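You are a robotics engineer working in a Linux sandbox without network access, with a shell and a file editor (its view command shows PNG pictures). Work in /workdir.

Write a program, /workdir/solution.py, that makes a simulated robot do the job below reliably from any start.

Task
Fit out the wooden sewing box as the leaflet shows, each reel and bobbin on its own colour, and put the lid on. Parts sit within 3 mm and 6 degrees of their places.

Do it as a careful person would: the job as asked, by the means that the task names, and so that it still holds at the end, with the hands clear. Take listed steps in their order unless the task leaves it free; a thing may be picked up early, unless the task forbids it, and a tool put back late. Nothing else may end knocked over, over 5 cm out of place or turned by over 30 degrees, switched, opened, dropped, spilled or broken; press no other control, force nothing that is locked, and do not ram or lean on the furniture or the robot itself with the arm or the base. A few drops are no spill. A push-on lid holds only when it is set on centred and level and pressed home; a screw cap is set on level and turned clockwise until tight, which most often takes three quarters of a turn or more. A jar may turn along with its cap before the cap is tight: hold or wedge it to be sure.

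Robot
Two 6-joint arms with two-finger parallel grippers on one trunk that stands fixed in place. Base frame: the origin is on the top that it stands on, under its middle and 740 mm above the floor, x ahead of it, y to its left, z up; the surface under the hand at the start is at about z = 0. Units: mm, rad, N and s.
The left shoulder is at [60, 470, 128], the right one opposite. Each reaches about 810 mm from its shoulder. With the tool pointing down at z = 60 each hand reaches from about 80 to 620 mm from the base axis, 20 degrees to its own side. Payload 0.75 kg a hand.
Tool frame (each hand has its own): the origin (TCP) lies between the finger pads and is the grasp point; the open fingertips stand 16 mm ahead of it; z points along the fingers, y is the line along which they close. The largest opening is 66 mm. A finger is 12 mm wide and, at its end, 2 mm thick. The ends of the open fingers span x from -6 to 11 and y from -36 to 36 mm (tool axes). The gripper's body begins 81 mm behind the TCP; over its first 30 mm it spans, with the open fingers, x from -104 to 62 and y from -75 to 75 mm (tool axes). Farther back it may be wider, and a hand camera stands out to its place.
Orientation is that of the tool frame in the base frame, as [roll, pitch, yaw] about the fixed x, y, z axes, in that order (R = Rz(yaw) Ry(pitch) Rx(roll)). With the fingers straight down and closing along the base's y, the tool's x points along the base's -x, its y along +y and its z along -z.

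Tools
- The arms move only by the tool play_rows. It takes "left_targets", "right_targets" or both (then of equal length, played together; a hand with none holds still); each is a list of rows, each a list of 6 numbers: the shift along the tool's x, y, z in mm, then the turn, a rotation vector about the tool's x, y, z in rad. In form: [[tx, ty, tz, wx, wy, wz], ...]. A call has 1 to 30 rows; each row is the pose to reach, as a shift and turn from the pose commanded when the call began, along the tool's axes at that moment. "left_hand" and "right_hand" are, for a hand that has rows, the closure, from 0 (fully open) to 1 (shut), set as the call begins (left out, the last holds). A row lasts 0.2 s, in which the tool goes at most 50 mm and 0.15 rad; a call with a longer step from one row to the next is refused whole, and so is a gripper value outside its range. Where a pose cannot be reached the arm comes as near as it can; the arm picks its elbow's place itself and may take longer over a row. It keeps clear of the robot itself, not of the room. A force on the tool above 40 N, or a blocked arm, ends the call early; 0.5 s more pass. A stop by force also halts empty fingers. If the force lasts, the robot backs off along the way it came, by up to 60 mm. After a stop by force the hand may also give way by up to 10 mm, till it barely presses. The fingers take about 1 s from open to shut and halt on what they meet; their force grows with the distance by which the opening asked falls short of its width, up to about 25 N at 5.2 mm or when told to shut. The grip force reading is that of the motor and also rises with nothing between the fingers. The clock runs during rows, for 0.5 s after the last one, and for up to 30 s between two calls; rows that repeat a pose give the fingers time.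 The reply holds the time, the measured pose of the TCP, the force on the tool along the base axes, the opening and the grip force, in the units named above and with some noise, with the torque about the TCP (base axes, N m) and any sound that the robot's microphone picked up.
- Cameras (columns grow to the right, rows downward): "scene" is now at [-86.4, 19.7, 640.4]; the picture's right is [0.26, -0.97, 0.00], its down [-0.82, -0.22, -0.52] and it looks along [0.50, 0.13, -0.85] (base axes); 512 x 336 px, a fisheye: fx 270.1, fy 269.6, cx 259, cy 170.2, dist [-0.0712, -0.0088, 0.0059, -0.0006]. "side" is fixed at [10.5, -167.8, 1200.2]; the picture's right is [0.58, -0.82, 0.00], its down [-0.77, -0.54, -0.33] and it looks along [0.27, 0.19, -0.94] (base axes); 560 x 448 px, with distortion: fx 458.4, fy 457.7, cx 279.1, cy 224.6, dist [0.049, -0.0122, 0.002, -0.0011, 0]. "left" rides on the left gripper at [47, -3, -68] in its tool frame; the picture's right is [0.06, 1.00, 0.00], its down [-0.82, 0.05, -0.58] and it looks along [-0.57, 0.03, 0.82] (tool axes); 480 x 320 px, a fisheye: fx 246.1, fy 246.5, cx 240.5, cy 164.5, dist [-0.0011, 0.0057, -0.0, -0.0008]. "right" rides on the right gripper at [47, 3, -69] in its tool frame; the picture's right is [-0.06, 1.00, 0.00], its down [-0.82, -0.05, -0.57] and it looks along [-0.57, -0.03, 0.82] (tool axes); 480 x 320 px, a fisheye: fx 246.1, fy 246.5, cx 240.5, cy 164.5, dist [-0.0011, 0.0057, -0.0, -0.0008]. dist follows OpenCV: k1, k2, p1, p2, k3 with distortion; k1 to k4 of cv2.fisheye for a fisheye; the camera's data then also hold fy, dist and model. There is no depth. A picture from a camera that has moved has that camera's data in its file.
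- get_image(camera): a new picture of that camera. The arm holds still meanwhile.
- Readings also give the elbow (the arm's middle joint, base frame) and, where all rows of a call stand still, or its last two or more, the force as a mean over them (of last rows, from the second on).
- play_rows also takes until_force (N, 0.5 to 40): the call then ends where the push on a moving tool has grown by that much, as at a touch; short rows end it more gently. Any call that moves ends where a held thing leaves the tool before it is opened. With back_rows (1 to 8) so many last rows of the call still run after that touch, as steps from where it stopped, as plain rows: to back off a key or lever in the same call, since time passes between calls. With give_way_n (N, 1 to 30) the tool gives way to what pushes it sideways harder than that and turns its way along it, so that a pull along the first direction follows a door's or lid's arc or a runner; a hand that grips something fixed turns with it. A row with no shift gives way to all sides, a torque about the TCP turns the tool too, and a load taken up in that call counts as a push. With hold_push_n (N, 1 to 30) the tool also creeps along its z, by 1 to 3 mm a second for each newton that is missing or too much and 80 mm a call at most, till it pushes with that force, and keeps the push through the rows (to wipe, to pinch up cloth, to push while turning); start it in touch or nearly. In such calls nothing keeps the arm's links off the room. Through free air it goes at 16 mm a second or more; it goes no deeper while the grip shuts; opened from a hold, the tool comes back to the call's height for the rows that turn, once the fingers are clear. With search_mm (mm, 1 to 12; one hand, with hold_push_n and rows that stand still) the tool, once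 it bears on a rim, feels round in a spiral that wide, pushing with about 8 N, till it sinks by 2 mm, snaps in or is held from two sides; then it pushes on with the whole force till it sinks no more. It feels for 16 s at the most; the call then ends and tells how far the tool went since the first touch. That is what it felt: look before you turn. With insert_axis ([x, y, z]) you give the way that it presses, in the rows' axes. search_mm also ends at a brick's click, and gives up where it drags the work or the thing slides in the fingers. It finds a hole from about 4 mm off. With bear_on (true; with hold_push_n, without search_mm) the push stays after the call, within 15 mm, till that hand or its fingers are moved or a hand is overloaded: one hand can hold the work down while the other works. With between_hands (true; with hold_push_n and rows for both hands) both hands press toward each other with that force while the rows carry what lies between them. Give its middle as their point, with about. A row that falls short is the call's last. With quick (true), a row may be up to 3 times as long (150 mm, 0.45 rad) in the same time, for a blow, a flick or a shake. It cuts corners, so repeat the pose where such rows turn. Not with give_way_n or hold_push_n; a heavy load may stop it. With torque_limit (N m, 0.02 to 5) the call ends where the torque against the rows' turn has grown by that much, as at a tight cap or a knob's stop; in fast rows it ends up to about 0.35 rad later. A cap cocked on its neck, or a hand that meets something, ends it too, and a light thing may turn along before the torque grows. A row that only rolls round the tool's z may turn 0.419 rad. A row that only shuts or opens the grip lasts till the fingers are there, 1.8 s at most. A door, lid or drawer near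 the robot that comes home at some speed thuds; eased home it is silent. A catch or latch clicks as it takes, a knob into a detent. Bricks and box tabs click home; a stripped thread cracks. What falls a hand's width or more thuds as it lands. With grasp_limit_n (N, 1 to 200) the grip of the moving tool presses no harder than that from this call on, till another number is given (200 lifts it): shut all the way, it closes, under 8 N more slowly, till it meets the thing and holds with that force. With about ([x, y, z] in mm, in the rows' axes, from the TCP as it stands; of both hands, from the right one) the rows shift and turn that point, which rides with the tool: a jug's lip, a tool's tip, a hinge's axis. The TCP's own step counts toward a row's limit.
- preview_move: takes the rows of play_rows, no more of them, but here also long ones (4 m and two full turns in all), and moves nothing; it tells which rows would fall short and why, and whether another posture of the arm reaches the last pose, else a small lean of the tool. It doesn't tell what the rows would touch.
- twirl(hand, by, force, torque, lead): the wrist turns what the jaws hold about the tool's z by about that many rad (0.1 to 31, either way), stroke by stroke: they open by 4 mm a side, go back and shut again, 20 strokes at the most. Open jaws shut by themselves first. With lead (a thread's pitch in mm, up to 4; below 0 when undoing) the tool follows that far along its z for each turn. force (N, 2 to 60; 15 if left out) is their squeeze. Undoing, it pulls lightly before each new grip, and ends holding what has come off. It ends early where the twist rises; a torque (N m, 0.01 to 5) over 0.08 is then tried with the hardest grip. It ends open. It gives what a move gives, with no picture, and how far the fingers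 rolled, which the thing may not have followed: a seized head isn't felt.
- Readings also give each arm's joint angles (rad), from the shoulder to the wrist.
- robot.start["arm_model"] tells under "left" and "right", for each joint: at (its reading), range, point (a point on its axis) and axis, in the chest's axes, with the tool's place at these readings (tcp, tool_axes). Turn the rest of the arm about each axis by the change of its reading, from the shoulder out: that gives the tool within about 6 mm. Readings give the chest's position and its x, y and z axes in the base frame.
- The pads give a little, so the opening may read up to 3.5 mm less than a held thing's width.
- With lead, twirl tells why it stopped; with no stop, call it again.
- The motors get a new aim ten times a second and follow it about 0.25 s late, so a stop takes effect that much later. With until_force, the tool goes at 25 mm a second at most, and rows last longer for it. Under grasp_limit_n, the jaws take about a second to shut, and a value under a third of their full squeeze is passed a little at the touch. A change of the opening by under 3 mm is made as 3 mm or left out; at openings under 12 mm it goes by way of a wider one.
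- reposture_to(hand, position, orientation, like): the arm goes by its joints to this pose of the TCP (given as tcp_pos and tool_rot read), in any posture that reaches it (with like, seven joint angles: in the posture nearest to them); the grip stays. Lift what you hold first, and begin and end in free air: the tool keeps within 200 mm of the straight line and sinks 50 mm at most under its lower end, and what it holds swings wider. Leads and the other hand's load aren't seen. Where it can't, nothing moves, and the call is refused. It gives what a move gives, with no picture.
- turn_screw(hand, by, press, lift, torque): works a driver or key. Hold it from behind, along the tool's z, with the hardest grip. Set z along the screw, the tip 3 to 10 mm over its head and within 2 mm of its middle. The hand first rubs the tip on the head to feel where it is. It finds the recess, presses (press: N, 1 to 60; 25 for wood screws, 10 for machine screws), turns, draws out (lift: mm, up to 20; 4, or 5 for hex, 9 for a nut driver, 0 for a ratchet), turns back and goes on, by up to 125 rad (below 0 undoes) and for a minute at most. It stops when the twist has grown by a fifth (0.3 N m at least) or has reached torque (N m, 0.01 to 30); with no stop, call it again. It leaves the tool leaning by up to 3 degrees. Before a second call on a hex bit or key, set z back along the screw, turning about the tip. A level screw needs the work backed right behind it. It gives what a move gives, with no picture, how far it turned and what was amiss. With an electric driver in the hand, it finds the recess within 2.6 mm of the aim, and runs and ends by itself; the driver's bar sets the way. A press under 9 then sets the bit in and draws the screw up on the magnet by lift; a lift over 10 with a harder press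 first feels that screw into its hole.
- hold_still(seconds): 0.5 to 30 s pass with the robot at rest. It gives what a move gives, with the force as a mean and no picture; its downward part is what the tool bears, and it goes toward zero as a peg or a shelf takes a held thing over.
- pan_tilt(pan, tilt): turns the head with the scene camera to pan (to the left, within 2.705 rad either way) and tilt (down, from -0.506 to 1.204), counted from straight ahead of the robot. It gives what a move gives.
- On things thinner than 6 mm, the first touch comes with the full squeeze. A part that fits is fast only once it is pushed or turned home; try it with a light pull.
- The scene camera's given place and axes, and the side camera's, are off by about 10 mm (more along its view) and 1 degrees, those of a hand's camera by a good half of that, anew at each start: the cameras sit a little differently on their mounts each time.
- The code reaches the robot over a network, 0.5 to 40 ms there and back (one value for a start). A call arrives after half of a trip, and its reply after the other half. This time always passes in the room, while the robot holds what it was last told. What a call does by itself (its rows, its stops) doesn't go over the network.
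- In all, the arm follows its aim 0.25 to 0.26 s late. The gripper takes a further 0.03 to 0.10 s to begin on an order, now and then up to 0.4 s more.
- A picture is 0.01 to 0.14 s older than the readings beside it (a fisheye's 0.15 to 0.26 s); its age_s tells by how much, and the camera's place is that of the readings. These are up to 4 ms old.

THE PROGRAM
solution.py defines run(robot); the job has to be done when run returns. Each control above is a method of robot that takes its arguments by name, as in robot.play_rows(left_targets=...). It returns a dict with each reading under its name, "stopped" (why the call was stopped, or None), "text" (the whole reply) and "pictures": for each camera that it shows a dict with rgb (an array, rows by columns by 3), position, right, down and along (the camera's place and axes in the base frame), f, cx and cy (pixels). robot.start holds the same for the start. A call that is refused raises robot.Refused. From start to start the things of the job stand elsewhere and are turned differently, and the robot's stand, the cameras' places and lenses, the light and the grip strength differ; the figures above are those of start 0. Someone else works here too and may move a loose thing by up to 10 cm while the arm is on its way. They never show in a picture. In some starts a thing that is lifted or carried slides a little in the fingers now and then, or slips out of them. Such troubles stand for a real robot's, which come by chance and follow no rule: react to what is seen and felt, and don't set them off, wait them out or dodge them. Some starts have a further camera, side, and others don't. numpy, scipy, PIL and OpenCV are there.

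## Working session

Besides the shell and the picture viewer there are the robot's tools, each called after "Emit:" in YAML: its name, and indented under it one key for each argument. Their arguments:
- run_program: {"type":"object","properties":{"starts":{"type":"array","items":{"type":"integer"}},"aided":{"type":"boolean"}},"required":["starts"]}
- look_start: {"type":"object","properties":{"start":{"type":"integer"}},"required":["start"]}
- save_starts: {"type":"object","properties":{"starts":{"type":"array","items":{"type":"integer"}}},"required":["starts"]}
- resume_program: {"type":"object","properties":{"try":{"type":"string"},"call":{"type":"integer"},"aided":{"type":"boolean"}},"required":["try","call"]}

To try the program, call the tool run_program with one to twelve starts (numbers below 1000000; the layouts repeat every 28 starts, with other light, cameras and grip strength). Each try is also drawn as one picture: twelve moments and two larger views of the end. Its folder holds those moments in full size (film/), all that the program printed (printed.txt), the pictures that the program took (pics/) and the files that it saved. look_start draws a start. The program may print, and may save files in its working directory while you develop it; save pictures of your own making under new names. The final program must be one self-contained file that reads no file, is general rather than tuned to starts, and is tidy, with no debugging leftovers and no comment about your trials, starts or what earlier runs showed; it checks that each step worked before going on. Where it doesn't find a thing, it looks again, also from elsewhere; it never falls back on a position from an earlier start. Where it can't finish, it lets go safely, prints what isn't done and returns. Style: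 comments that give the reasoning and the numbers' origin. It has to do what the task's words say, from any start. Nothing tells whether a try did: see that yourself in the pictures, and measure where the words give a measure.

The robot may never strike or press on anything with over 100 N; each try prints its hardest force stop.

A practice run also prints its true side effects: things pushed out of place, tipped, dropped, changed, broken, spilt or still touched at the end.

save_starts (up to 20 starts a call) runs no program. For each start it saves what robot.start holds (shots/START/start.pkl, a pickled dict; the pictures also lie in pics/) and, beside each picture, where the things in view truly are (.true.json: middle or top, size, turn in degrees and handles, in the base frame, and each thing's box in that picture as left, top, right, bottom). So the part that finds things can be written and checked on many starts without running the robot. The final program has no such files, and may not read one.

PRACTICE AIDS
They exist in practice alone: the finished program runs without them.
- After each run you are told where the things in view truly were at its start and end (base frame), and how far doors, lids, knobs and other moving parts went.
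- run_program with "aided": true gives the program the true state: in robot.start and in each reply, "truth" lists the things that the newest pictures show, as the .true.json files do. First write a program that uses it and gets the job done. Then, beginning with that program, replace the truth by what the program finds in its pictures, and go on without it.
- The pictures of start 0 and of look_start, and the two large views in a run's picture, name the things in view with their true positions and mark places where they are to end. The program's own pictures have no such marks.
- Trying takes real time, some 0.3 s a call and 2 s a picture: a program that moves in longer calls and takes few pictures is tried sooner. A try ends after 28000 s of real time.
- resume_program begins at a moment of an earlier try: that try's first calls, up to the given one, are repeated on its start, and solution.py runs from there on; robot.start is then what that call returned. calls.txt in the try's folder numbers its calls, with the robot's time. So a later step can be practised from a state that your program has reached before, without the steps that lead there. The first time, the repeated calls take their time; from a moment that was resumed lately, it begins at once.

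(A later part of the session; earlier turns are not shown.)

```bash
cd /workdir && cat src/i_plan.py src/j_worker.py
```

```text
# ----------------------------------------------------------------------------------------------
# Choosing a grasp
# ----------------------------------------------------------------------------------------------
# The point between the pads that takes a part: the blades' middle, 7.5 mm from their tips.
PAD = np.array([3.0, 0.0, 9.0])
# A carried part's underside passes 12 mm over the box's rim.
CARRY_LEVEL = RIM + 12
TILTS = np.array([0, 8, -8, 16, -16, 24, -24, 32, -32, 40, -40, 46, -46, 52]) * DEG


def opening_to_take(part):
    return min(part.width + 15, FULL_OPENING)


def opening_to_leave(part):
    return part.width + 4


def above(T, thing_T):
    """The tool's pose T, raised till the part that it holds at thing_T can be carried."""
    return T + np.outer([0, 0, 1, 0], [0, 0, 0, 1]) * max(CARRY_LEVEL - thing_T[2, 3], 25)


def grasps(part, holds=None, tilts=TILTS, shallow=False):
    """Poses of the tool on a part [grasp, alike, 4, 4] and their costs.

    Poses that are alike differ by a turn of the part that makes no difference to it.
    A shallow grasp, 4 mm nearer to the tips, keeps them off the table under a lying part."""
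    if part.round:
        spins = [np.arange(24) * np.pi / 12]
    else:
        spins = [(a, a + np.pi) for a in (np.arange(12) * np.pi / 12 if part is LID else (0,))]
    poses, costs = [], []
    for rank, (x, z) in enumerate(holds or part.holds):
        for tilt in tilts:
            R = pointing(0, tilt)
            G = pose((x, 0, z) - R @ (PAD + 4 * UP * shallow), R)
            poses += [[flat_pose(0, 0, 0, a) @ G for a in alike] for alike in spins]
            # The camera measures a held part best from a little to the side.
            costs += [12 * (tilt - 3 * DEG) ** 2 * (2 if tilt < 0 else 1) + (abs(x) / 25 if x else rank)] * len(spins)
    return np.array(poses), np.array(costs)


def squared(part, T):
    """A round part's pose, spun so that its y axis is level: pads that close along y are level then."""
    if not part.round or lean(T) < 0.05:
        return T
    y = unit(np.cross(UP, T[:3, 2]))
    return pose(T[:3, 3], np.stack([np.cross(y, T[:3, 2]), y, T[:3, 2]], 1))


def pose_costs(room, side, tools, thing, thing_T, opening, more=(), least=0.5, stretch=0):
    """What speaks against each of many tool poses at a part; infinite where the arm can't work so.

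    stretch weighs against a straight elbow, with which the tool jumps about by 2.5 mm from aim to aim."""
    T = tools.reshape(-1, 4, 4)
    q = room.rig.joints(side, T)
    spare = np.minimum(slack(side, q), slack(side, room.rig.joints(side, above(T, thing_T))))
    for refused_side, refused in room.refused:
        alike = (norm(T[:, :3, 3] - refused[:3, 3], axis=1) < 20) & (norm(T[:, :3, :3] - refused[:3, :3], axis=(1, 2)) < 0.4)
        spare[alike & (side == refused_side)] = -1
    cost, ok = np.full(len(T), np.inf), np.flatnonzero(spare > 0.02)
    if len(ok):
        d = room.hand_distances(side, T[ok], q[ok], hand_balls(opening), [thing], more)
        cost[ok] = (np.maximum(7 - d, 0) ** 2).sum(1) / 5 + np.maximum(20 - d, 0).sum(1) / 100
        cost[ok] += 150 * np.maximum(0.2 - spare[ok], 0) ** 2 + 0.05 * q[ok, 5] ** 2
        cost[ok] += stretch * np.maximum(1.25 - q[ok, 2], 0) ** 2 + 20 * np.minimum(q[ok, 1] + 0.35, 0) ** 2
        cost[ok[d.min(1) < least]] = np.inf
    return cost.reshape(tools.shape[:-2])


def leave_costs(room, side, tools, thing, goal, onto, least=0.5):
    """What speaks against each of many tool poses for leaving a thing at goal."""
    part = thing.shape
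    if onto != "seat":
        return pose_costs(room, side, tools, thing, goal, opening_to_leave(part), least=least)
    stretch = 12 if part.round else 25 if part is LID else 50
    return pose_costs(room, side, tools, thing, goal, opening_to_leave(part), least=least, stretch=stretch) \
        + 40 * lean(goal) + 2 * (goal[2, 3] - thing.seat[2, 3] - part.leaves[0][2, 3])


class Plan:
    """Take a thing with the tool at take (in the thing's axes), and bring it to goal with the tool at leave.

    There it is fitted in its "seat", set on the "table", or passed to the other "hand"."""

    def __init__(self, cost, side, take, leave, goal, onto):
        self.cost, self.side, self.take, self.leave, self.goal, self.onto = cost, side, take, leave, goal, onto


def plans(room, thing, start, goals, onto, sides=("left", "right"), more=(), **kinds):
    """The ways to bring a thing from start to one of the goals in one grasp, the best first."""
    part, found, lying = thing.shape, [], lean(start) > 1
    G, base = grasps(part, shallow=lying and part.width < 25, **kinds)
    flip = pose((0, 0, part.height), rot((np.pi, 0, 0)))
    for side in sides:
        for turn in (np.eye(4), flip) if part.flips and lying else (np.eye(4),):
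            take = pose_costs(room, side, start @ turn @ G, thing, start, opening_to_take(part), more)
            ok = np.flatnonzero(np.isfinite(take.min(1)))
            for goal in goals if len(ok) else ():
                leave = leave_costs(room, side, goal @ G[ok], thing, goal, onto) + base[ok, None] / (1 if onto == "seat" else 4)
                for i, row in zip(ok, leave):
                    k = take[i].argmin()
                    found += [Plan(take[i, k] + row[j], side, turn @ G[i, k], G[i, j], goal, onto)
                              for j in np.argsort(row)[:2] if np.isfinite(row[j])]
    return sorted(found, key=lambda p: p.cost)


def seat_goals(room, thing):
    return [room.rig.box() @ thing.seat @ leave for leave in thing.shape.leaves]


def cheapest(options):
    return options[0].cost if options else np.inf


def free_spots(room, thing, sides, count):
    """Places on the table with room for the hand round them, which these arms reach at their ease."""
    spots = np.array([(x, y, 30.0) for x in range(140, 480, 20) for y in range(-320, 500, 20)])
    room_left = room.distances(spots[:, None], np.array([40.0]), [thing])[:, 1:].min(1)
    cost = np.where(room_left > thing.shape.width / 2 - 10, (30 - room_left) / 10, np.inf)
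    for side in sides:
        cost += np.maximum(np.abs(norm((spots - SHOULDER[side])[:, :2], axis=1) - 390) - 70, 0) / 25
    chosen = []
    while len(chosen) < count and np.isfinite(cost.min()):
        chosen.append(spots[cost.argmin(), :2])
        cost[norm(spots[:, :2] - chosen[-1], axis=1) < 55] = np.inf
    return chosen


def by_table(room, thing, start, side, count=6):
    """The best first move for standing a round part on the table, from where this arm can seat it."""
    best, seat = None, seat_goals(room, thing)
    goals = [flat_pose(*p) for p in free_spots(room, thing, {side, "left" if start[1, 3] > 0 else "right"}, count)]
    firsts = plans(room, thing, start, goals, "table")
    for goal in goals:
        first = next((p for p in firsts if p.goal is goal), None)
        if first and (best is None or first.cost < best.cost):
            first.cost += cheapest(plans(room, thing, goal, seat, "seat", [side])) + 6
            best = first if best is None or first.cost < best.cost else best
    return [best] if best and np.isfinite(best.cost) else []


def by_turning(room, thing, start):
    """The best move for laying a lying part down where, and pointing so that, it can be stood up."""
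    part, side = thing.shape, "left" if start[1, 3] > -30 else "right"
    spots, goals = free_spots(room, thing, [side], 3), []
    for p in spots:
        for yaw in np.arange(8) * np.pi / 4:
            goal = flat_pose(*p, part.width / 2, yaw) @ pose((-part.height / 2, 0, 0), rot((0, np.pi / 2, 0)))
            goals.append((cheapest(plans(room, thing, goal, [flat_pose(*p)], "table", [side], tilts=TILTS[-5:])), goal))
    goals = [goal for cost, goal in sorted(goals, key=lambda g: g[0])[:6] if np.isfinite(cost)]
    return plans(room, thing, start, goals, "table", holds=[(0, part.height / 2)], tilts=np.r_[np.pi / 2 + TILTS, -np.pi / 2 + TILTS])


def by_hand(room, thing, start, side):
    """The best first move for passing a divider in the air to the arm on this side."""
    part, giver, best = thing.shape, "left" if side == "right" else "right", None
    goals = [flat_pose(x, 0, CARRY_LEVEL + 20, np.pi / 2) for x in (260, 330, 400)]
    ends = [(k * (part.half_length - 22), part.holds[0][1]) for k in (-1, 1)]
    firsts = plans(room, thing, start, goals, "hand", [giver], holds=ends)
    # The giver has to lean well away toward its own side, to leave room for the taker.
    for first in sorted(firsts, key=lambda p: p.cost - 0.2 * abs(apply(p.goal @ p.leave, (0, 0, -100))[1]))[:14]:
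        T = first.goal @ first.leave
        figure = arm_figure(giver, T, room.rig.joints(giver, T), opening_to_leave(part))
        first.cost += cheapest(plans(room, thing, first.goal, seat_goals(room, thing), "seat", [side], [figure]))
        best = first if best is None or first.cost < best.cost else best
    return [best] if best and np.isfinite(best.cost) else []


def next_move(room, thing):
    """The best next move that brings a thing toward its seat, or None."""
    part, start, seats = thing.shape, squared(thing.shape, thing.T), seat_goals(room, thing)
    options = plans(room, thing, start, seats, "seat")[:1] if lean(start) < (0.1 if part.round else 1) else []
    G, base = grasps(part)
    ease = {side: min((leave_costs(room, side, seat @ G, thing, seat, "seat").min(1) + base).min() for seat in seats)
            for side in SHOULDER}
    for side in sorted(ease, key=ease.get):
        # A second grasp is a risk of its own: it pays only if it eases the seating by much.
        if ease[side] + 10 < cheapest(options) and part is not LID:
            options += by_table(room, thing, start, side) if part.round else by_hand(room, thing, start, side)
            options.sort(key=lambda p: p.cost)
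    if not options and part.round:
        options = by_turning(room, thing, start) if lean(start) > 1 else plans(room, thing, start, seats, "seat")
    return options[0] if options else None


# ----------------------------------------------------------------------------------------------
# Moving the hands about and measuring with their cameras
# ----------------------------------------------------------------------------------------------
PARK = {"left": pose((320, 420, 240), pointing()), "right": pose((320, -420, 240), pointing())}


def camera_pose(target, azimuth, slant, distance):
    """The tool's pose for a look at target: toward azimuth, slant off the vertical, from that far.

    The camera looks 35 degrees off the fingers; the target comes 12 degrees off its axis, clear of them."""
    R = pointing(azimuth, slant - 23 * DEG)
    ray = np.array([np.cos(azimuth) * np.sin(slant), np.sin(azimuth) * np.sin(slant), -np.cos(slant)])
    return pose(target - ray * distance - R @ (47, 0, -68.5), R)


def bearing(side, point):
    return np.arctan2(point[1] - SHOULDER[side][1], point[0] - SHOULDER[side][0])


def spacing_for(shape):
    return 1.3 if getattr(shape, "round", False) else 2.5


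def in_axes(R, info):
    """An information matrix for a thing's own axes R, along the room's axes."""
    R = np.kron(np.eye(2), R[:3, :3])
    return R @ info @ R.T


class Worker:
    def __init__(self, robot):
        self.robot, self.rig = robot, Rig()
        self.room = Room(self.rig)
        self.arms = {side: Arm(robot, self.rig, side) for side in SHOULDER}
        self.arms["left"].mate, self.arms["right"].mate = self.arms["right"], self.arms["left"]

    def figure(self, arm):
        return arm_figure(arm.side, arm.tool, arm.q, arm.width)

    def clearance(self, arm, T, q):
        """The least distance of the arm and its load from anything, for each pose T with joints q."""
        balls = hand_balls(arm.width)
        if arm.held:
            load = outline_balls(arm.held.shape)
            balls = np.vstack([balls, np.c_[apply(arm.hold, load[:, :3]), load[:, 3]]])
        # The other arm gets 17 mm more: its errors add to this one's, and its figure is rough.
        shape, place = self.figure(arm.mate)
        shape.solids = np.array(shape.solids) + (0, 0, 0, 0, 0, 17, 17)
        return self.room.hand_distances(arm.side, T, q, balls, [arm.held], [(shape, place)]).min(1)

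    def arch(self, arm, start, end):
        """A way between two sets of joint angles, arched as high as it takes to keep 8 mm from everything; or None."""
        s = np.linspace(0, 1, 41)[:, None]
        low, high = np.minimum(RANGE[arm.side][0], start), np.maximum(RANGE[arm.side][1], start)
        arches = [(0, 0), (0.06, 0), (0, 0.12), (0.12, 0.12), (0.25, -0.15), (0, 0.35), (0.25, 0.3), (0.5, -0.35), (0.55, 0)]
        for steep, (shoulder, elbow) in itertools.product((1.5, 6), arches) if np.isfinite(start + end).all() else ():
            arch = np.minimum(1, steep * np.sin(np.pi * s)) * (0, -shoulder, -elbow, 0, shoulder + elbow, 0)
            path = np.clip(start + s * (end - start) + arch, low, high)
            tools = np.array([self.rig.tool(arm.side, q) for q in path])
            d = self.clearance(arm, tools, path)
            gone = np.r_[0, np.cumsum(norm(np.diff(tools[:, :3, 3], axis=0), axis=1))]
            # Where the way begins or ends closer than that, it only has to gain room from there.
            if (d > np.minimum(8, np.minimum(d[0] + gone / 10, d[-1] + (gone[-1] - gone) / 10) - 1)).all():
                return path
        return None

    def route(self, arm, T):
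        """The joints' way to T, if need be through a pose above the middle of the arm's own side; or None."""
        end = self.rig.joints(arm.side, T)
        path = self.arch(arm, arm.q, end)
        for x, y in ((340, 300), (320, 420), (260, 180)) if path is None else ():
            between = self.rig.joints(arm.side, pose((x, y * np.sign(SHOULDER[arm.side][1]), 250), pointing()))
            between[5] = (arm.q[5] + end[5]) / 2
            first = self.arch(arm, arm.q, between)
            second = None if first is None else self.arch(arm, between, end)
            if second is not None:
                return np.vstack([first, second[1:]])
        return path

    def travel(self, arm, T, rest=3, **options):
        path = self.route(arm, T)
        if path is None:
            raise Trouble("there is no clear way for the " + arm.side + " arm")
        arm.tweak = np.eye(4)
        arm.follow(path, 42, rest, **options)
        self.carry(arm)

    def carry(self, arm):
        if arm.held:
            arm.held.T = arm.tool @ arm.hold

    def rise(self, arm, rest=0):
        """Lift the hand straight up, till it and its load are over the box's rim."""
        lowest = min(apply(arm.tool, PAD)[2] - 9, (arm.tool @ arm.hold)[2, 3] if arm.held else np.inf)
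        lift = CARRY_LEVEL - lowest
        while lift > 3 and slack(arm.side, arm.joints(raised(arm.tool, lift))) < -0.02:
            lift -= 3
        if lift > 3:
            arm.line(raised(arm.tool, lift), 25, rest)
        self.carry(arm)

    def park(self, arm):
        if norm(arm.tool[:3, 3] - PARK[arm.side][:3, 3]) > 40:
            self.rise(arm)
            self.travel(arm, PARK[arm.side], 0)

    def go_and_look(self, arm, poses, slide=0):
        """A picture from the first of these tool poses that the arm can get to, or None."""
        self.rise(arm)
        poses = np.array(poses)
        q = self.rig.joints(arm.side, poses)
        ok = np.flatnonzero(slack(arm.side, q) > 0.04)
        for i in ok[self.clearance(arm, poses[ok], q[ok]) > 18][:4] if len(ok) else ():
            try:
                self.travel(arm, poses[i], **arm.opened(FULL_OPENING))
                return self.look(arm, slide)
            except Trouble:
                continue
        return None

    def look(self, arm, slide=0):
        """A picture, placed by the box if enough of that is in it."""
        view = arm.look()
        self.carry(arm)
        view.others = [self.figure(arm.mate)]
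        view.box_fit = see_box(self.rig, arm, view, self.room.scene([self.room.box]) + view.others, slide)
        return view

    def fit(self, thing, views, guess, prior, reaches, begin=None):
        """Fit a thing to pictures. Seen from the side, a held one has to do without a known backdrop."""
        others, shape = self.room.scene([thing]), thing.shape
        return Fit(lambda T: [visible_edges(v, shape, T, others + v.others, spacing_for(shape), v.from_the_side)
                              for v in views], guess, prior, reaches, begin)

    def swung(self, thing, view, tool, guess):
        """The guess for a held thing, after the swing and slide between the pads that suits a side view best."""
        others, pad = self.room.scene([thing]) + view.others, tool @ pose(PAD)
        for swings, along, up in ((np.arange(-24, 24.1, 0.6), [0], np.arange(-9, 9.1, 1.5)),
                                  (np.arange(-1.2, 1.3, 0.3), np.arange(-9, 9.1, 1.5), np.arange(-3, 3.1, 1))):
            edges = visible_edges(view, thing.shape, guess, others, 3, True)
            if len(edges) > 20:
                slips = np.array(list(itertools.product(swings, along, up)))
                poses = np.array([shifted(pad @ pose(R=rot((0, a * DEG, 0))) @ inv(pad) @ guess, guess[:3, :3] @ (x, 0, z))
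                                  for a, x, z in slips])
                moves = view.project(np.einsum("nij,ej->nei", poses[:, :3, :3], edges.P) + poses[:, None, :3, 3])
                score = edges.suits(guess, 70, moves - edges.where(guess)[0]) - np.abs(slips) @ (0.002, 0.004, 0.006)
                guess = poses[score.argmax()]
        return guess

    def slid(self, thing, view, guess, reach):
        """The guess, slid across the picture by up to reach mm to where the thing's edges suit best."""
        edges = visible_edges(view, thing.shape, guess, self.room.scene([thing]) + view.others, spacing_for(thing.shape))
        pixels = min(reach * view.f / norm(guess[:3, 3] - view.T[:3, 3]), 30)
        return edges.slid(guess, round(pixels)) if len(edges) > 10 else guess

    def refit(self, thing, views, spread):
        """Measure a thing at rest anew, within some spread (mm) of where it was. Returns whether it is there."""
        tipped = 0.05 < lean(thing.T) < 1.4
        turn = (0.08, 0.08, 0.05) if tipped else (0.012, 0.012, 0.05) if lean(thing.T) < 1 else (0.04, 0.04, 0.15)
        prior = information((spread, spread, 2), turn)
        fits = [self.fit(thing, views, thing.T, prior, (4, 3, 2), begin)
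                for begin in (thing.T, self.slid(thing, views[-1], thing.T, 1.5 * spread))]
        fit = max(fits, key=lambda f: f.share)
        note("refit", thing.name, fit.count, fit.share, gap(fit.T, thing.T)[:3])
        if fit.count < 15 or fit.share < 0.35:
            return False
        thing.T = fit.T
        return True

    def measure_load(self, arm, helper=None, fresh=False):
        """Look at what the hand holds. Returns the pictures; the helper's shows a long thing from the side."""
        thing, part, eyes = arm.held, arm.held.shape, [arm, helper] if helper else [arm]
        if not arm.holds(part):
            raise Trouble("the " + thing.name + " has slipped from the fingers")
        views = [self.look(eye) for eye in eyes]
        for eye, view in zip(eyes, views):
            anchor(self.rig, eye, view)
            view.from_the_side = eye is helper
        tool = views[0].T @ inv(self.rig.mount(arm.side))
        guess = tool @ arm.first_hold
        # The pads fix the thing along their y; along x and z, and about y, it can slip.
        close = information((1.5, 0.6, 1.5), (0.02, 0.02, 0.01)) if fresh else information((0.4, 0.3, 0.4), 0.006)
        loose = in_axes(tool, information((4, 0.6, 4), (0.03, 0.12, 0.01)))
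        if helper:
            guess = self.swung(thing, views[1], tool, guess)
            close = information((1.5, 0.4, 1.5), (0.006, 0.02, 0.006))
        fit = kept = moved = self.fit(thing, views, guess, in_axes(tool, close), (4, 3, 2))
        # Chance may suit a few edges better elsewhere, so it takes a clear gain to believe in a slip.
        if kept.share < 0.62 and not helper:
            begins = [guess, self.slid(thing, views[0], guess, 8), raised(guess, -5)]
            begins += [tool @ pose(PAD, rot((0, a, 0))) @ pose(-PAD) @ arm.first_hold
                       for a in np.outer((1, 2, 3, 4.5, 6), (-0.06, 0.06)).ravel() if kept.share < 0.5]
            moved = max((self.fit(thing, views, guess, loose, (8, 5, 3, 2), T) for T in begins), key=lambda f: f.share)
            if moved.share > max(kept.share + 0.2, 0.55):
                fit = moved
        note("load", kept.count, kept.share, moved.share, gap(inv(tool) @ fit.T, arm.first_hold) * (1, 1, 1, 57, 57, 57), "w", arm.width)
        if fit.share > 0.25:
            arm.hold = inv(tool) @ fit.T
            if fresh or helper or fit is not kept:
                arm.first_hold = arm.hold
        self.carry(arm)
        return views
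```

```bash
cd /workdir && cat src/k_find.py
```

```text
# ----------------------------------------------------------------------------------------------
# Finding the things
# ----------------------------------------------------------------------------------------------
WALL = Shape().solid((0, 300), (-1500, 1500), (0, 1200)).block((15, 300), (-1500, 1500), (0, 1200), FELT, 1, False)
# The rack's three slots lie 32 mm apart; the long divider stands in an outer one.
RACK_SLOTS = [flat_pose(0, y, 8) for y in (-32, 0, 32)]
TABLE_POINTS = np.array([(x, y, 15.0) for x in range(-20, 680, 25) for y in range(-500, 660, 25)])


def lying_pose(part, place, yaw):
    return flat_pose(*place[:2], place[2] + part.width / 2, yaw) @ pose(R=rot((0, part.topples, 0))) @ pose(-UP * part.height / 2)


def group_edges(view, group, T, others):
    """The visible edges of a group of shapes [(shape, place), ...] at T, as those of one thing."""
    parts = []
    for i, (shape, place) in enumerate(group):
        e = visible_edges(view, shape, T @ place, [(s, T @ p) for s, p in group[:i] + group[i + 1:]] + others, 4)
        parts.append((apply(place, e.P), e.D @ place[:3, :3].T, e.change))
    return Edges(view, *map(np.vstack, zip(*parts)))


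class Finder(Worker):
    def __init__(self, robot):
        super().__init__(robot)
        self.lens = {}

    def head_view(self):
        """A picture of the whole table, with the arms out of the way."""
        self.robot.pan_tilt(pan=0.0, tilt=1.05)
        self.robot.hold_still(seconds=0.5)
        view = View(self.robot.get_image(camera="scene")["pictures"]["scene"])
        view.others = [self.figure(arm) for arm in self.arms.values()]
        return view

    def find_large(self, view, group, yaws, but, lying=np.eye(4), centres=((330, -300), (330, 0), (330, 300))):
        """The correlation and the pose of a large thing's best match anywhere in the head's view."""
        explain(view, self.room.scene(but) + view.others)
        rough = [found for x, y in centres
                 for found in match(view, group, [flat_pose(x, y, 0, yaw) @ lying for yaw in yaws], 230, 6)]
        fine = [found for _, T in sorted(rough, key=lambda f: -f[0])[:4]
                for found in match(view, group, turned_about(T, np.arange(-2, 3) * 3 * DEG), 16, 4)]
        return max(fine, key=lambda f: f[0], default=(0, None))

    def find_box(self, view, last=None):
        group = [(BOX, np.eye(4))] + [(thing.shape, thing.seat) for thing in self.room.kit if thing.seated]
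        yaws = np.arange(24) * 15 * DEG if last is None else heading(last) + np.arange(-4, 5) * 12 * DEG
        score, T = self.find_large(view, group, yaws, [self.room.box, *self.room.kit])
        note("box", score)
        if score < 0.55:
            raise Trouble("the box is not to be seen")
        self.rig.put_box(T, 20)

    def find_walls(self, view):
        for axis in (0, 1):
            at = find_wall(view, axis, self.room.scene(self.room.walls.values()) + view.others)
            note("wall", axis, at)
            if at:
                wall = self.room.walls.setdefault(axis, Thing("wall", WALL))
                wall.T = flat_pose(0, 0, 0, axis * np.pi / 2) @ flat_pose(at - 25, 0)

    def find_rack(self, view):
        """Find the rack, with the dividers that have not been taken from it."""
        room = self.room
        slots = {thing: slot for thing, slot in zip(room.kit, RACK_SLOTS) if not thing.handled}
        group = [(RACK, np.eye(4))] + [(thing.shape, slot) for thing, slot in slots.items()]
        score, T = self.find_large(view, group, np.arange(24) * 15 * DEG, [room.rack, *slots])
        note("rack", score)
        if score > 0.5:
            room.rack.T = T
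            for thing, slot in slots.items():
                thing.T = T @ slot

    def find_lid(self, view):
        lid = self.room.kit[-1]
        score, T = self.find_large(view, [(LID, np.eye(4))], np.arange(18) * 10 * DEG, [lid])
        note("lid", score)
        lid.T = T if score > 0.5 else None

    def overview(self):
        """Find the large things with the head's camera, each in what those before it leave unexplained."""
        room, view = self.room, self.head_view()
        self.find_box(view)
        self.find_rack(view)
        self.find_lid(view)
        score, T = self.find_large(view, [(BOARD, np.eye(4))], np.arange(-3, 4) * 10 * DEG, [room.board])
        room.board.T = T if score > 0.25 else None
        score, T = self.find_large(view, [(LEAFLET, np.eye(4))], np.arange(-3, 4) * 8 * DEG, [room.leaflet], LEAFLET_LEAN, [(540, 40)])
        room.leaflet.T = T if score > 0.35 else None
        self.find_walls(view)

    def calibrate(self, arm, count=6):
        """Look at the box from several sides: that tells the arm's errors, and where the box is."""
        seen = 0
        for turn, slant, distance in ((0, 30, 280), (0.8, 25, 260), (-0.8, 25, 260), (0, 50, 300), (1.6, 20, 230), (-1.6, 20, 230))[:count]:
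            middle = apply(self.rig.box(), (0, 0, 30))
            poses = [camera_pose(middle, bearing(arm.side, middle) + turn * k, (slant + more) * DEG, distance + farther)
                     for k in (1, 0.7) for more, farther in ((0, 0), (12, 0), (12, 50), (25, 50))]
            view = self.go_and_look(arm, poses, (55, 30, 20)[min(seen, 2)])
            seen += bool(view and view.box_fit)
            note("calibrate", arm.side, view and view.box_fit and (view.box_fit.count, round(view.box_fit.share, 2), round(view.box_fit.surprise)))
        return seen

    def showing(self, lens, cameras):
        """How well each of these camera poses shows each of the table's points, from 0 to 1."""
        Q = np.einsum("npi,nij->npj", TABLE_POINTS - cameras[:, None, :3, 3], cameras[:, :3, :3]).astype(np.float32)
        return lens.sees(lens.pixels(Q)) * np.clip((520 - norm(Q, axis=2)) / 150, 0, 1).astype(np.float32)

    def sweep(self, weights, done, in_box=()):
        """Take the pictures that show the most of the table's points by their weights, till done() holds."""
        options = []
        for arm in self.arms.values() if not done() else ():
            poses = np.array([camera_pose(np.array([x, y, 0.0]), bearing(arm.side, (x, y)) + turn, slant * DEG, 320)
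                              for x in range(110, 600, 90) for y in range(-440, 600, 90)
                              for turn in (-1.5, -0.75, 0, 0.75, 1.5) for slant in (10, 30)])
            poses = poses[slack(arm.side, self.rig.joints(arm.side, poses)) > 0.08]
            options.append((arm, poses, self.showing(self.lens[arm.side], poses @ self.rig.mount(arm.side))))
        need, last = np.ones(len(TABLE_POINTS), np.float32), None
        while not done():
            gains = [np.minimum(shown, need) @ weights * (1.5 if arm is last else 1) for arm, _, shown in options]
            (arm, poses, shown), gain = max(zip(options, gains), key=lambda o: o[1].max())
            if gain.max() < 30 * weights.mean():
                return
            order, last = np.argsort(-gain)[:12], arm
            self.park(arm.mate)
            view = self.go_and_look(arm, poses[order])
            shown[order] = 0
            if view:
                self.notice(view, in_box=in_box)
                rays = TABLE_POINTS - view.T[:3, 3]
                clear = cast(self.room.scene(self.room.kit), view.T[:3, 3], unit(rays))[0] > norm(rays, axis=1) - 30
                need = np.maximum(need - self.showing(self.lens[arm.side], view.T[None])[0] * np.where(clear, 0.8, 0.2), 0)
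                note("sweep", arm.side, gain.max(), need.mean())

    def in_view(self, view, shape, T, scene):
        """The share of a shape's edges that the view should show, and from near enough."""
        eye = view.T[:3, 3]
        P = apply(T, shape.edges(apply(inv(T), eye), 8)[0])
        P = P[::len(P) // 150 + 1]
        far = norm(P - eye, axis=1)
        return np.mean(view.sees(view.project(P), 4) & (far < 480) & (cast(scene, eye, unit(P - eye))[0] > far - 12))

    def groups(self, thing):
        """The ways a large thing may look: the rack, with what it still holds, either way round."""
        room = self.room
        if thing is not room.rack:
            return [[(thing, np.eye(4))]]
        inside = [(t, inv(thing.T) @ t.T) for t in room.kit[:3] if t.T is not None and not t.seated]
        inside = [(t, place) for t, place in inside if norm(place[:3, 3]) < 50 and lean(place) < 0.2]
        return [[(thing, np.eye(4))] + [(t, flat_pose(0, 0, 0, turn) @ place) for t, place in inside] for turn in (0, np.pi)]

    def check_large(self, view, thing):
        """Measure the rack, the board, the leaflet or the lid anew if the view shows enough of it."""
        groups = self.groups(thing)
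        scene = self.room.scene([t for t, _ in groups[0]]) + view.others
        seen = self.in_view(view, thing.shape, thing.T, scene)
        if seen < max(0.35, thing.score - 0.15):
            return
        explain(view, scene)
        best = None
        for reach, turns in ((40, (-3, 0, 3)), (125, range(-24, 25, 8))):
            for group in groups:
                shapes = [(t.shape, place) for t, place in group]
                for score, T in match(view, shapes, turned_about(thing.T, np.array(turns) * DEG), reach, 3)[:1]:
                    fit = Fit(lambda T: [group_edges(view, shapes, T, scene)], T, information((5, 5, 1), (0.005, 0.005, 0.05)), (8, 5, 3, 2))
                    note("large", thing.name, reach, seen, score, fit.count, fit.share, gap(fit.T, thing.T)[:2])
                    if score > 0.3 and fit.count > 60 and fit.share > 0.45 and (best is None or fit.share + score > best[0]):
                        best = fit.share + score, fit.T, group
            if best:
                T = step(thing.T, gap(best[1], thing.T) * (1, 1, 0, 0, 0, 1))
                for t, place in best[2]:
                    t.T, t.score = T @ place, seen
                return

    def resting_poses(self, thing, place):
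        """The ways in which a round part may stand or lie at this place."""
        room, part, board = self.room, thing.shape, self.room.board.T
        under = room.scene([*room.kit[:-1], *room.walls.values()])
        level = 500 - np.median([cast(under, np.r_[place[:2] + d, 500], -UP[None])[0][0]
                                 for d in ((7, 0), (-4, 6), (-4, -6))])
        level = 8 if 8 < level < 26 and norm(place[:2] - room.box.T[:2, 3]) > 170 else level
        poses, seat = [flat_pose(*place[:2], level)], room.box.T @ thing.seat
        if norm(place[:2] - seat[:2, 3]) < 20:
            # Caught on the edge of its seat, it leans by about 0.16 rad.
            poses += [seat] + [raised(seat, 4) @ pose(R=rot((0.16 * np.cos(a), 0.16 * np.sin(a), 0))) for a in range(6)]
        if board is not None:
            # On the board a bobbin sits on a collar; over its edge a part leans with one side on the table.
            local = apply(inv(board), place)[:2]
            inside = (104, 123) - np.abs(local)
            if inside.min() > 0 and part.height < 15:
                poses.append(flat_pose(*place[:2], 15))
            for k in np.flatnonzero(np.abs(inside) < part.width / 2 + part.height / 4) if inside.min() > -part.width else ():
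                axis = np.cross(UP, board[:3, k]) * np.sign(local[k])
                poses += [pose((*place[:2], 0.4 * part.width * tilt), rot(axis * tilt)) for tilt in (0.22, 0.36)]
                poses += [flat_pose(*place[:2], 8 - min(level, 8))]
        if part.width < 40:
            poses += [lying_pose(part, (*place[:2], level), k * np.pi / 6) for k in range(6 if part.flips else 12)]
        return poses

    def judge(self, view, thing, poses, reach, scene, count=2):
        """The best few of these poses for a part, slid by up to reach mm and fitted, with scores from 0 to 1."""
        part, judged = thing.shape, [(0.0, poses[0])]
        group, grain = [(part, np.eye(4))], np.clip(norm(poses[0][:3, 3] - view.T[:3, 3]) / view.f, part.width / 20, 2.5)
        found = match_outline(view, part, poses, reach, scene) if part.shiny else match(view, group, poses, reach, grain, scene)
        for likeness, T in found[:count]:
            if likeness > max(0.25, found[0][0] - 0.06 * count) and self.in_view(view, part, T, scene) > 0.6:
                fit = Fit(lambda T: [visible_edges(view, part, T, scene, 1.5)], T, information((3, 3, 0.5), (0.06, 0.06, 0.1)), (3, 2))
                if part.shiny:
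                    score = (likeness + sum(f[0] for f in match(view, group, [T], 1.5 * grain, grain, scene))) / 2
                else:
                    score = 0.65 * likeness + 0.35 * fit.share * min(1, fit.count / 25)
                judged.append((score, fit.T))
        return sorted(judged, key=lambda j: -j[0])

    def backdrop(self, view, but):
        """Explain a view by all but these things. Returns that scene, and where the table and the box show."""
        room, fixed = self.room, self.room.things(but)
        scene = [(t.shape, t.T) for t in fixed] + [(room.feet, np.eye(4)), *view.others]
        explain(view, scene)
        return (scene, np.isin(view.behind, [-1] + [i for i, t in enumerate(fixed) if t is room.board or t.shape is LID]),
                np.isin(view.behind, [i for i, t in enumerate(fixed) if t is room.box or t.seated]))

    def place_of(self, view, uv, scene):
        """Where the middle of a part seen at this pixel would be; None if that is too far off to tell."""
        eye, ray = view.T[:3, 3], view.T[:3, :3] @ view.rays(uv)
        place = eye + ray * (cast(scene, eye, ray[None])[0][0] + 14 / min(ray[2], -0.1))
        near = norm(place - eye) < 470 and -50 < place[0] < 760 and -520 < place[1] < 700 and ray[2] < -0.4
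        return place if near else None

    def confirm(self, view, thing, scene, others):
        """Whether the view shows a part where it was. One that it should show and doesn't is given up."""
        if self.in_view(view, thing.shape, thing.T, scene + others) < 0.85:
            return False
        score, T = self.judge(view, thing, [thing.T], 16, scene)[0]
        if score < thing.shape.clear:
            score, T = max((score, T), self.judge(view, thing, self.resting_poses(thing, thing.middle), 16, scene)[0], key=lambda j: j[0])
        note("check", thing.name, score, thing.score)
        if score > thing.shape.clear - 0.3:
            thing.T = T if score > thing.score - 0.1 else thing.T
            thing.score = min(0.9, max(score, thing.score) + 0.02)
        else:
            thing.score -= 0.2
            if thing.score < thing.shape.clear - 0.3:
                thing.lose()
        return score > thing.shape.clear

    def notice(self, view, but=(), in_box=()):
        """Check all that should be in a picture, and search it for parts that are missing or have moved.

        Only the things in_box are sought in the box as well: its shadows would pass for the dull ones."""
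        room, eye = self.room, view.T[:3, 3]
        for thing in (room.rack, room.board, room.leaflet, room.kit[-1]):
            if thing.T is not None and not thing.seated and thing not in but:
                self.check_large(view, thing)
        held = [arm.held for arm in self.arms.values()]
        parts = [t for t in room.kit if t.shape.round and not t.seated and t not in but and t not in held]
        scene, ground, inside = self.backdrop(view, parts)
        sure = [thing for thing in parts if thing.T is not None and self.confirm(
            view, thing, scene, [(t.shape, t.T) for t in parts if t.T is not None and t is not thing])]
        offers = []
        for thing in [t for t in parts if t not in sure and t.score < 0.85 and not t.shape.shiny]:
            places = [self.place_of(view, uv, scene) for uv in blobs(view, ground | inside & (thing in in_box), thing.shape)]
            places = [p for p in places if p is not None and not any(t.score > 0.82 and norm(
                np.cross(t.middle - eye, unit(p - eye))) < 0.6 * max(t.shape.width, t.shape.height) for t in parts)]
            offers += [(*self.judge(view, thing, self.resting_poses(thing, place), thing.shape.width / 3 + 6, scene)[0], thing)
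                       for place in places[:3]]
        for offer in sorted(offers, key=lambda o: -o[0]):
            self.accept(*offer, parts)
        for thing in [t for t in parts if t.shape.shiny and t not in sure]:
            scene, ground, inside = self.backdrop(view, [thing])
            places = [self.place_of(view, uv, scene) for uv in glints(view, ground | inside & (thing in in_box))]
            for place in [p for p in places if p is not None][:4]:
                score, T = self.judge(view, thing, self.resting_poses(thing, place), 15, scene)[0]
                middle = apply(T, (0, 0, thing.shape.height / 2))
                if room.distances(middle[None, None], np.zeros(1), [thing], [(room.feet, np.eye(4))]).min() > 2.5:
                    self.accept(score, T, thing, ())

    def accept(self, score, T, thing, parts):
        """Take T for a part's pose if that is its best so far, and better than what else was thought to be there."""
        middle = apply(T, (0, 0, thing.shape.height / 2))
        rivals = [t for t in parts if t.T is not None and norm(t.middle - middle) < (t.shape.width + thing.shape.width) * 0.45]
        if score > max([thing.shape.clear - 0.15] + [t.score for t in (thing, *rivals)]) \
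                and all(norm(middle - place) > 15 for place in thing.not_at):
            note("found", thing.name, score, middle.round(), lean(T))
            for rival in rivals:
                rival.lose()
            thing.T, thing.score = T, score

    def close_views(self, point, distance=200, slant=38):
        """Pictures of a point from one side after another, each by the nearer arm if that can."""
        for turn in (0.9, -0.9, 0.0, 1.9, -1.9, np.pi):
            for arm in sorted(self.arms.values(), key=lambda a: norm(point - SHOULDER[a.side])):
                if not arm.held:
                    poses = [camera_pose(point, bearing(arm.side, point) + turn + aside, (slant + more) * DEG, distance + farther)
                             for farther in (0, 40, 90) for more in (0, -14, 12, -28) for aside in (0, 0.3, -0.3)]
                    self.park(arm.mate)
                    view = self.go_and_look(arm, poses)
                    if view:
                        yield view
                        break

    def study(self, thing):
        """Look at a round part from three sides and settle how it stands or lies, if it is there at all."""
        part, middle, views, guesses = thing.shape, thing.middle, [], []
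        for view in self.close_views(middle):
            self.notice(view, [thing])
            scene = self.backdrop(view, [thing])[0]
            if self.in_view(view, part, thing.T, scene) > 0.7:
                views.append((view, scene))
                guesses += self.judge(view, thing, [thing.T, *self.resting_poses(thing, middle)], 16, scene, 3)
            if len(views) == 3:
                break
        if not views:
            return
        # A pose that is right in one picture only has the wrong height or lean: the others show it elsewhere.
        judged = max(([self.judge(view, thing, [T], 4, scene)[0] for view, scene in views]
                      for _, T in sorted(guesses, key=lambda g: -g[0])[:7]), key=lambda js: sum(j[0] for j in js))
        scores, T = np.array([j[0] for j in judged]) + 1e-6, judged[0][1]
        note("study", thing.name, scores, lean(T), T[:3, 3])
        if scores.mean() < part.clear - 0.24:
            thing.not_at.append(middle)
            thing.lose()
        else:
            thing.T = step(T, np.average([gap(j[1], T) for j in judged], 0, scores ** 4))
            thing.score = max(scores.max(), part.clear + 0.05)

    def seek(self, thing):
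        """Look for a thing: round its last place, in the box, then everywhere."""
        room = self.room
        if not thing.shape.round:
            return self.seek_large(thing)
        weights = [np.ones(len(TABLE_POINTS), np.float32)]
        if thing.last is not None:
            weights.insert(0, np.float32(np.exp(-0.5 * (norm((TABLE_POINTS - thing.last[:3, 3])[:, :2], axis=1) / 80) ** 2)))
        for weight in weights:
            self.sweep(weight, lambda: thing.T is not None, [thing] if thing.handled else ())
            if thing.T is None and thing.handled:
                for view in self.close_views(apply(room.box.T, (0, 0, 30)), 260, 18):
                    self.notice(view, in_box=[thing])
                    if thing.T is not None:
                        return
        if thing.T is None:
            thing.not_at.clear()

    def seek_large(self, thing):
        """Look for the lid or a divider, first with the head and then from nearby."""
        room = self.room
        for arm in self.arms.values():
            self.park(arm)
        view = self.head_view()
        if thing.shape is LID:
            self.find_lid(view)
        else:
            self.find_rack(view)
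        large = thing if thing.shape is LID else room.rack
        if large.T is not None:
            large.score = 0.0
            for view in self.close_views(large.T[:3, 3], 280, 25):
                self.check_large(view, large)
                if large.score:
                    return

    def find_box_again(self):
        """Someone has moved the box: find it with the head, then with a free hand."""
        for arm in self.arms.values():
            self.park(arm)
        self.find_box(self.head_view(), self.rig.box())
        self.calibrate(next(arm for arm in self.arms.values() if not arm.held), 3)

    def get_ready(self):
        for arm in self.arms.values():
            arm.sync()
            self.travel(arm, PARK[arm.side], **arm.opened(FULL_OPENING))
            view = arm.look()
            note("mount", arm.learn_mount(view).share)
            # What the camera shows well: 12 px clear of the fingers and of the picture's rim.
            view.free = cv2.erode(view.free.astype(np.uint8), np.ones((25, 25)), borderValue=0) > 0
            self.lens[arm.side] = view
        self.overview()
        for arm in self.arms.values():
            self.calibrate(arm)
            self.park(arm)
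```

```bash
cd /workdir && cat src/l_job.py
```

```text
# ----------------------------------------------------------------------------------------------
# The job
# ----------------------------------------------------------------------------------------------
class Job(Finder):
    def approach(self, arm, thing, plan, more=()):
        """Bring the open hand over a thing and look again. Returns whether the plan still suits."""
        part, start = thing.shape, squared(thing.shape, thing.T)
        target = start @ plan.take
        try:
            self.rise(arm)
            self.travel(arm, above(target, start), **arm.opened(opening_to_take(part)))
            if not arm.reaches(target):
                raise Trouble("the hand would come too near to the robot")
        except Trouble as trouble:
            note("refused", trouble)
            self.room.refused.append((arm.side, target))
            return False
        view = self.look(arm)
        thing.T = start
        if not more:
            self.notice(view, [thing] if part.round else ())
        # The rack's turn may have been settled only now, which swaps a divider's ends.
        if norm(gap(thing.T, start)[3:]) > 0.3:
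            return False
        if not self.refit(thing, [view], 7):
            if not more:
                thing.lose()
                self.notice(view)
            return False
        before, now = (pose_costs(self.room, arm.side, T @ plan.take, thing, T, opening_to_take(part), more)
                       for T in (start, thing.T))
        return np.isfinite(now) and now < before + 6

    def grasp(self, arm, thing, plan):
        """Go down round the thing, shut the fingers, and check that they hold it."""
        part = thing.shape
        arm.come_down(raised(thing.T @ plan.take, 6))
        self.refit(thing, [self.look(arm)], 2)
        target = thing.T @ plan.take
        arm.creep(np.eye(4), target, 1.2)
        off = gap(arm.tool, target)[:3]
        arm.grip(0)
        note("grasp", off, arm.width)
        if not arm.holds(part):
            self.let_go(arm, opening_to_take(part))
            thing.score = 0.0
            raise Trouble("the fingers missed the " + thing.name)
        # The pads centre the thing. From here on its axes are those in which it will be left.
        hold = inv(arm.tool) @ thing.T
        hold[1, 3] -= (hold @ plan.take)[1, 3]
        arm.held, arm.plan, thing.handled = thing, plan, True
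        arm.hold = arm.first_hold = hold @ plan.take @ inv(plan.leave)

    def take(self, thing):
        """Find a thing and pick it up. Returns the arm that holds it, or None if that needs another go."""
        part = thing.shape
        if thing.T is None:
            self.seek(thing)
        if thing.T is not None and part.round and (part.shiny or lean(thing.T) > 0.06 or thing.score < part.clear):
            self.study(thing)
        if thing.T is None:
            raise Trouble("the " + thing.name + " is not to be found")
        plan = next_move(self.room, thing)
        if plan is None:
            self.room.refused.clear()
            raise Trouble("no hand can get at the " + thing.name)
        note("==", thing.name, plan.side, plan.onto, plan.cost, thing.T[:3, 3], lean(thing.T))
        arm = self.arms[plan.side]
        self.park(arm.mate)
        if not self.approach(arm, thing, plan):
            return None
        self.grasp(arm, thing, plan)
        self.rise(arm, 3)
        self.measure_load(arm, fresh=True)
        return arm

    def let_go(self, arm, opening):
        self.carry(arm)
        arm.grip(opening)
        arm.held = None
        self.rise(arm, 3)

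    def post_helper(self, arm):
        """Bring the other hand's camera to where it sees the held thing from the side."""
        helper, T = arm.mate, self.rig.box() @ arm.held.seat
        target, toward = T[:3, 3] * (1, 1, 0) + UP * 80, bearing(helper.side, T[:3, 3])
        options = [(3 * abs(np.cos(azimuth - heading(T))) ** 2 + abs(turn) / 2 + distance / 100 - 2 * slant, azimuth, slant, distance)
                   for turn in np.arange(-6, 7) * 0.25 for azimuth in [toward + turn]
                   for slant in np.array([50, 60, 68]) * DEG for distance in (230, 270, 320)]
        view = self.go_and_look(helper, [camera_pose(target, *option[1:]) for option in sorted(options)])
        return helper if view else None

    def respin(self, arm, goals, onto):
        """Choose among goals for the held thing as it now sits in the fingers, and a turn about its axis.

        Returns the goal's index; the thing's axes are turned to suit."""
        thing, part = arm.held, arm.held.shape
        spins = np.array([flat_pose(0, 0, 0, a) for a in np.arange(0, 6.28, np.pi / 12 if part.round else np.pi)])
        cost = np.array([leave_costs(self.room, arm.side, goal @ spins @ inv(arm.hold), thing, goal, onto, -1.5) for goal in goals])
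        note("spin", cost[0, 0], cost.min(1))
        cost[:, 0] -= 3
        if not np.isfinite(cost.min()):
            raise Trouble("there is no room for the hand as it holds the " + thing.name)
        i, k = np.unravel_index(cost.argmin(), cost.shape)
        arm.hold, arm.first_hold = arm.hold @ inv(spins[k]), arm.first_hold @ inv(spins[k])
        return i

    def arrive(self, arm):
        """Carry the held thing to above its seat, and make sure that the box is still there.

        Returns the arm that watches, if any, and where the thing is to be let go."""
        thing = arm.held
        for attempt in range(3):
            self.rise(arm)
            self.park(arm.mate)
            goals = seat_goals(self.room, thing)
            choice = self.respin(arm, goals, "seat")
            self.travel(arm, above(goals[choice] @ inv(arm.hold), goals[choice]))
            view = self.measure_load(arm)[0]
            helper = None if thing.shape.round else self.post_helper(arm)
            fits = [v.box_fit for v in (self.measure_load(arm, helper) if helper else [view]) if v.box_fit]
            note("arrive", [(f.count, round(f.share, 2)) for f in fits])
            if any(fit.share > 0.66 - 0.1 * attempt for fit in fits):
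                return helper, thing.shape.leaves[choice]
            self.find_box_again()
        raise Trouble("the box is not where it should be")

    def height(self, arm):
        """How far the highest corner of the held thing's underside is above its seat."""
        self.carry(arm)
        off, part = inv(self.rig.box() @ arm.held.seat) @ arm.held.T, arm.held.shape
        note("off", off[:3, 3], rotvec(off) / DEG, arm.force)
        return off[2, 3] + (0 if part.round else np.abs(off[2, :2]) @ part.solids[0][3:5])

    def press_home(self, arm, helper, at):
        """Lower a divider that is in its slots, or the lid, till it bears on its seat. Returns whether it does."""
        height = self.height(arm)
        for sway in (0, 0.6, 1.2, 1.8):
            # Halfway down, the notches of two dividers meet: that takes short strides again.
            if height > 30 and not sway:
                arm.creep(arm.hold, at(27), 3)
            if height < 15 or arm.creep(arm.hold, at(min(height, 22) - 7), 1, sway):
                arm.creep(arm.hold, at(-3), 2.5 - sway, sway)
            self.measure_load(arm, helper)
            height = self.height(arm)
            if height < 2:
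                return True
            if height > arm.held.shape.free:
                break
            arm.line(at(height + 3) @ inv(arm.hold), 8, 1)
        return False

    def insert(self, arm):
        """Fit the held thing in its seat and let go."""
        thing, part = arm.held, arm.held.shape
        helper, leave = self.arrive(arm)

        def at(height):
            return self.rig.box() @ thing.seat @ pose(UP * height, leave[:3, :3])

        # A long thing tips in the fingers if one end is caught, so it is tried less far past its gate.
        end, bite = leave[2, 3], 9 if part.round else 5
        for attempt in range(6 if part.round else 10):
            arm.come_down(at(max(part.gate, end) + (8 if part.round else 11)) @ inv(arm.hold))
            self.measure_load(arm, helper)
            self.height(arm)
            arm.creep(arm.hold, at(max(part.gate - bite, end)), 1, min(0.4 * attempt, 1.5))
            if not part.round:
                self.measure_load(arm, helper)
            if self.height(arm) > part.free:
                continue
            if part.round and end < part.gate - bite:
                arm.creep(arm.hold, at(end), 3)
            if part.round or self.press_home(arm, helper, at):
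                note("attempts", attempt + 1)
                return self.let_go(arm, opening_to_leave(part))
        raise Trouble("the " + thing.name + " would not go in")

    def set_down(self, arm, goal):
        """Stand or lay the held thing on the table; going 3 mm too low makes sure that it is down."""
        thing = arm.held
        if lean(goal) < 0.1:
            self.respin(arm, [goal], "table")
        self.travel(arm, above(goal @ inv(arm.hold), goal))
        self.measure_load(arm)
        if not arm.reaches(goal @ inv(arm.hold)):
            raise Trouble("the hand would come too near to the robot")
        arm.come_down(raised(goal, 12) @ inv(arm.hold))
        arm.creep(arm.hold, raised(goal, -3), 2)
        self.let_go(arm, min(thing.shape.width + 12, FULL_OPENING))
        thing.T, thing.score = goal, 0.7
        self.notice(self.look(arm))

    def hand_over(self, giver, goal):
        """Pass the held thing to the other hand."""
        thing, taker = giver.held, giver.mate
        self.park(taker)
        self.travel(giver, goal @ inv(giver.hold))
        self.measure_load(giver)
        more = [self.figure(giver)]
        options = plans(self.room, thing, thing.T, seat_goals(self.room, thing), "seat", [taker.side], more)
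        if not options or not self.approach(taker, thing, options[0], more):
            raise Trouble("the other hand can't take the " + thing.name)
        self.grasp(taker, thing, options[0])
        giver.grip(opening_to_take(thing.shape))
        giver.held = None
        giver.line(giver.tool @ pose((0, 0, -50)), 20)
        self.park(giver)
        self.measure_load(taker, fresh=True)

    def deliver(self, arm):
        """Bring the held thing where the arm's plan wants it."""
        thing, plan = arm.held, arm.plan
        if plan.onto == "table":
            return self.set_down(arm, plan.goal)
        if plan.onto == "hand":
            self.hand_over(arm, plan.goal)
            return self.deliver(arm.mate)
        self.insert(arm)
        thing.seated = True
        self.inspect(thing, [self.look(arm)])

    def sits(self, thing, view):
        """Whether a view shows a thing in its seat, well within the task's 3 mm and 6 degrees; None if it can't tell."""
        part, seat = thing.shape, self.rig.box() @ thing.seat
        scene = self.room.scene([thing]) + view.others
        if view.box_seen is None or self.in_view(view, part, seat, scene) < 0.2:
            return None
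        view.T = self.rig.box() @ inv(view.box_seen)
        prior = information(3, 0.08 if part.round else 0.02)
        fit = max((self.fit(thing, [view], seat, prior, reaches, raised(seat, dz)) for dz, reaches in ((0, (3, 2)), (4, (5, 3, 2)))),
                  key=lambda f: f.share)
        off = inv(seat) @ fit.T
        shift = norm(apply(off, UP * part.height / 2) - UP * part.height / 2)
        note("sits", thing.name, fit.count, fit.share, shift, lean(off) / DEG)
        if fit.count < 20:
            return None
        return fit.share > 0.45 and shift < 2.4 and lean(off) < (4.5 if part.round else 1.2) * DEG

    def inspect(self, thing, views):
        """Make sure that a thing sits, with more pictures if these don't show it. One that doesn't is loose again."""
        seat, against = self.rig.box() @ thing.seat, 0
        for view in itertools.chain(views, self.close_views(apply(seat, UP * thing.shape.height), 200 + thing.shape.half_length / 2, 30)):
            verdict = self.sits(thing, view)
            against += verdict is False
            if verdict or against > 3:
                break
        if not verdict and against:
            thing.seated, thing.T, thing.score = False, seat, 0.0

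    def put_aside(self, arm):
        """Change the arm's plan: the held thing goes onto the table, to be taken anew."""
        thing, part = arm.held, arm.held.shape
        for place in free_spots(self.room, thing, [arm.side], 8):
            goals = [flat_pose(*place, 0, yaw) for yaw in np.arange(12) * np.pi / 6]
            cost = pose_costs(self.room, arm.side, np.array(goals) @ inv(arm.hold), thing, goals[0], part.width + 12)
            if np.isfinite(cost.min()):
                arm.plan = Plan(0, arm.side, None, None, goals[cost.argmin()], "table")
                return

    def recover(self):
        """After trouble, lift the hands clear and see what they still hold."""
        for arm in self.arms.values():
            try:
                arm.play([arm.aim])
                if arm.held and not arm.holds(arm.held.shape):
                    self.carry(arm)
                    arm.held.lose()
                    arm.held = None
                self.rise(arm)
            except Trouble:
                continue

    def holder(self):
        return next((arm for arm in self.arms.values() if arm.held), None)

    def fit_in(self, thing):
        """Take a thing to its seat, by way of the table or the other hand if need be. Returns whether it sits."""
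        troubles = 0
        for _ in range(20):
            if thing.seated or troubles > (7 if self.holder() else 4):
                break
            try:
                arm = self.holder() or self.take(thing)
                if arm:
                    self.deliver(arm)
            except Trouble as trouble:
                note("TROUBLE", trouble)
                print(trouble)
                troubles += 1
                self.recover()
                if self.holder() and (troubles > 3 or thing.shape.round and troubles % 2 == 0):
                    self.put_aside(self.holder())
        if self.holder():
            raise Trouble("the " + thing.name + " can't be put down")
        return thing.seated

    def fit_all(self, things):
        """Fit these things in their order and look them over; what doesn't sit then gets a second go."""
        for _ in range(2):
            for thing in things:
                TAG[0] = thing.name
                if not self.fit_in(thing) and not thing.shape.round:
                    return False
            TAG[0] = "review"
            views = list(itertools.islice(self.close_views(apply(self.rig.box(), UP * 30), 250, 20), 2))
            for thing in [t for t in things if t.seated]:
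                self.inspect(thing, views)
            if all(thing.seated for thing in things):
                return True
        return False

    def work(self):
        *parts, lid = self.room.kit
        self.get_ready()
        self.sweep(np.ones(len(TABLE_POINTS), np.float32), lambda: all(t.score > t.shape.clear for t in parts[3:]))
        if self.fit_all(parts[:3]) and self.fit_all(parts):
            TAG[0] = "lid"
            self.fit_in(lid)


def run(robot):
    job = Job(robot)
    try:
        job.work()
    except Trouble as trouble:
        print(trouble)
    for arm in job.arms.values():
        try:
            job.park(arm)
        except Trouble as trouble:
            print(trouble)
    left = [thing.name for thing in job.room.kit if not thing.seated]
    print("Not done: " + ", ".join(left) if left else "The box is fitted out and its lid is on.")
```

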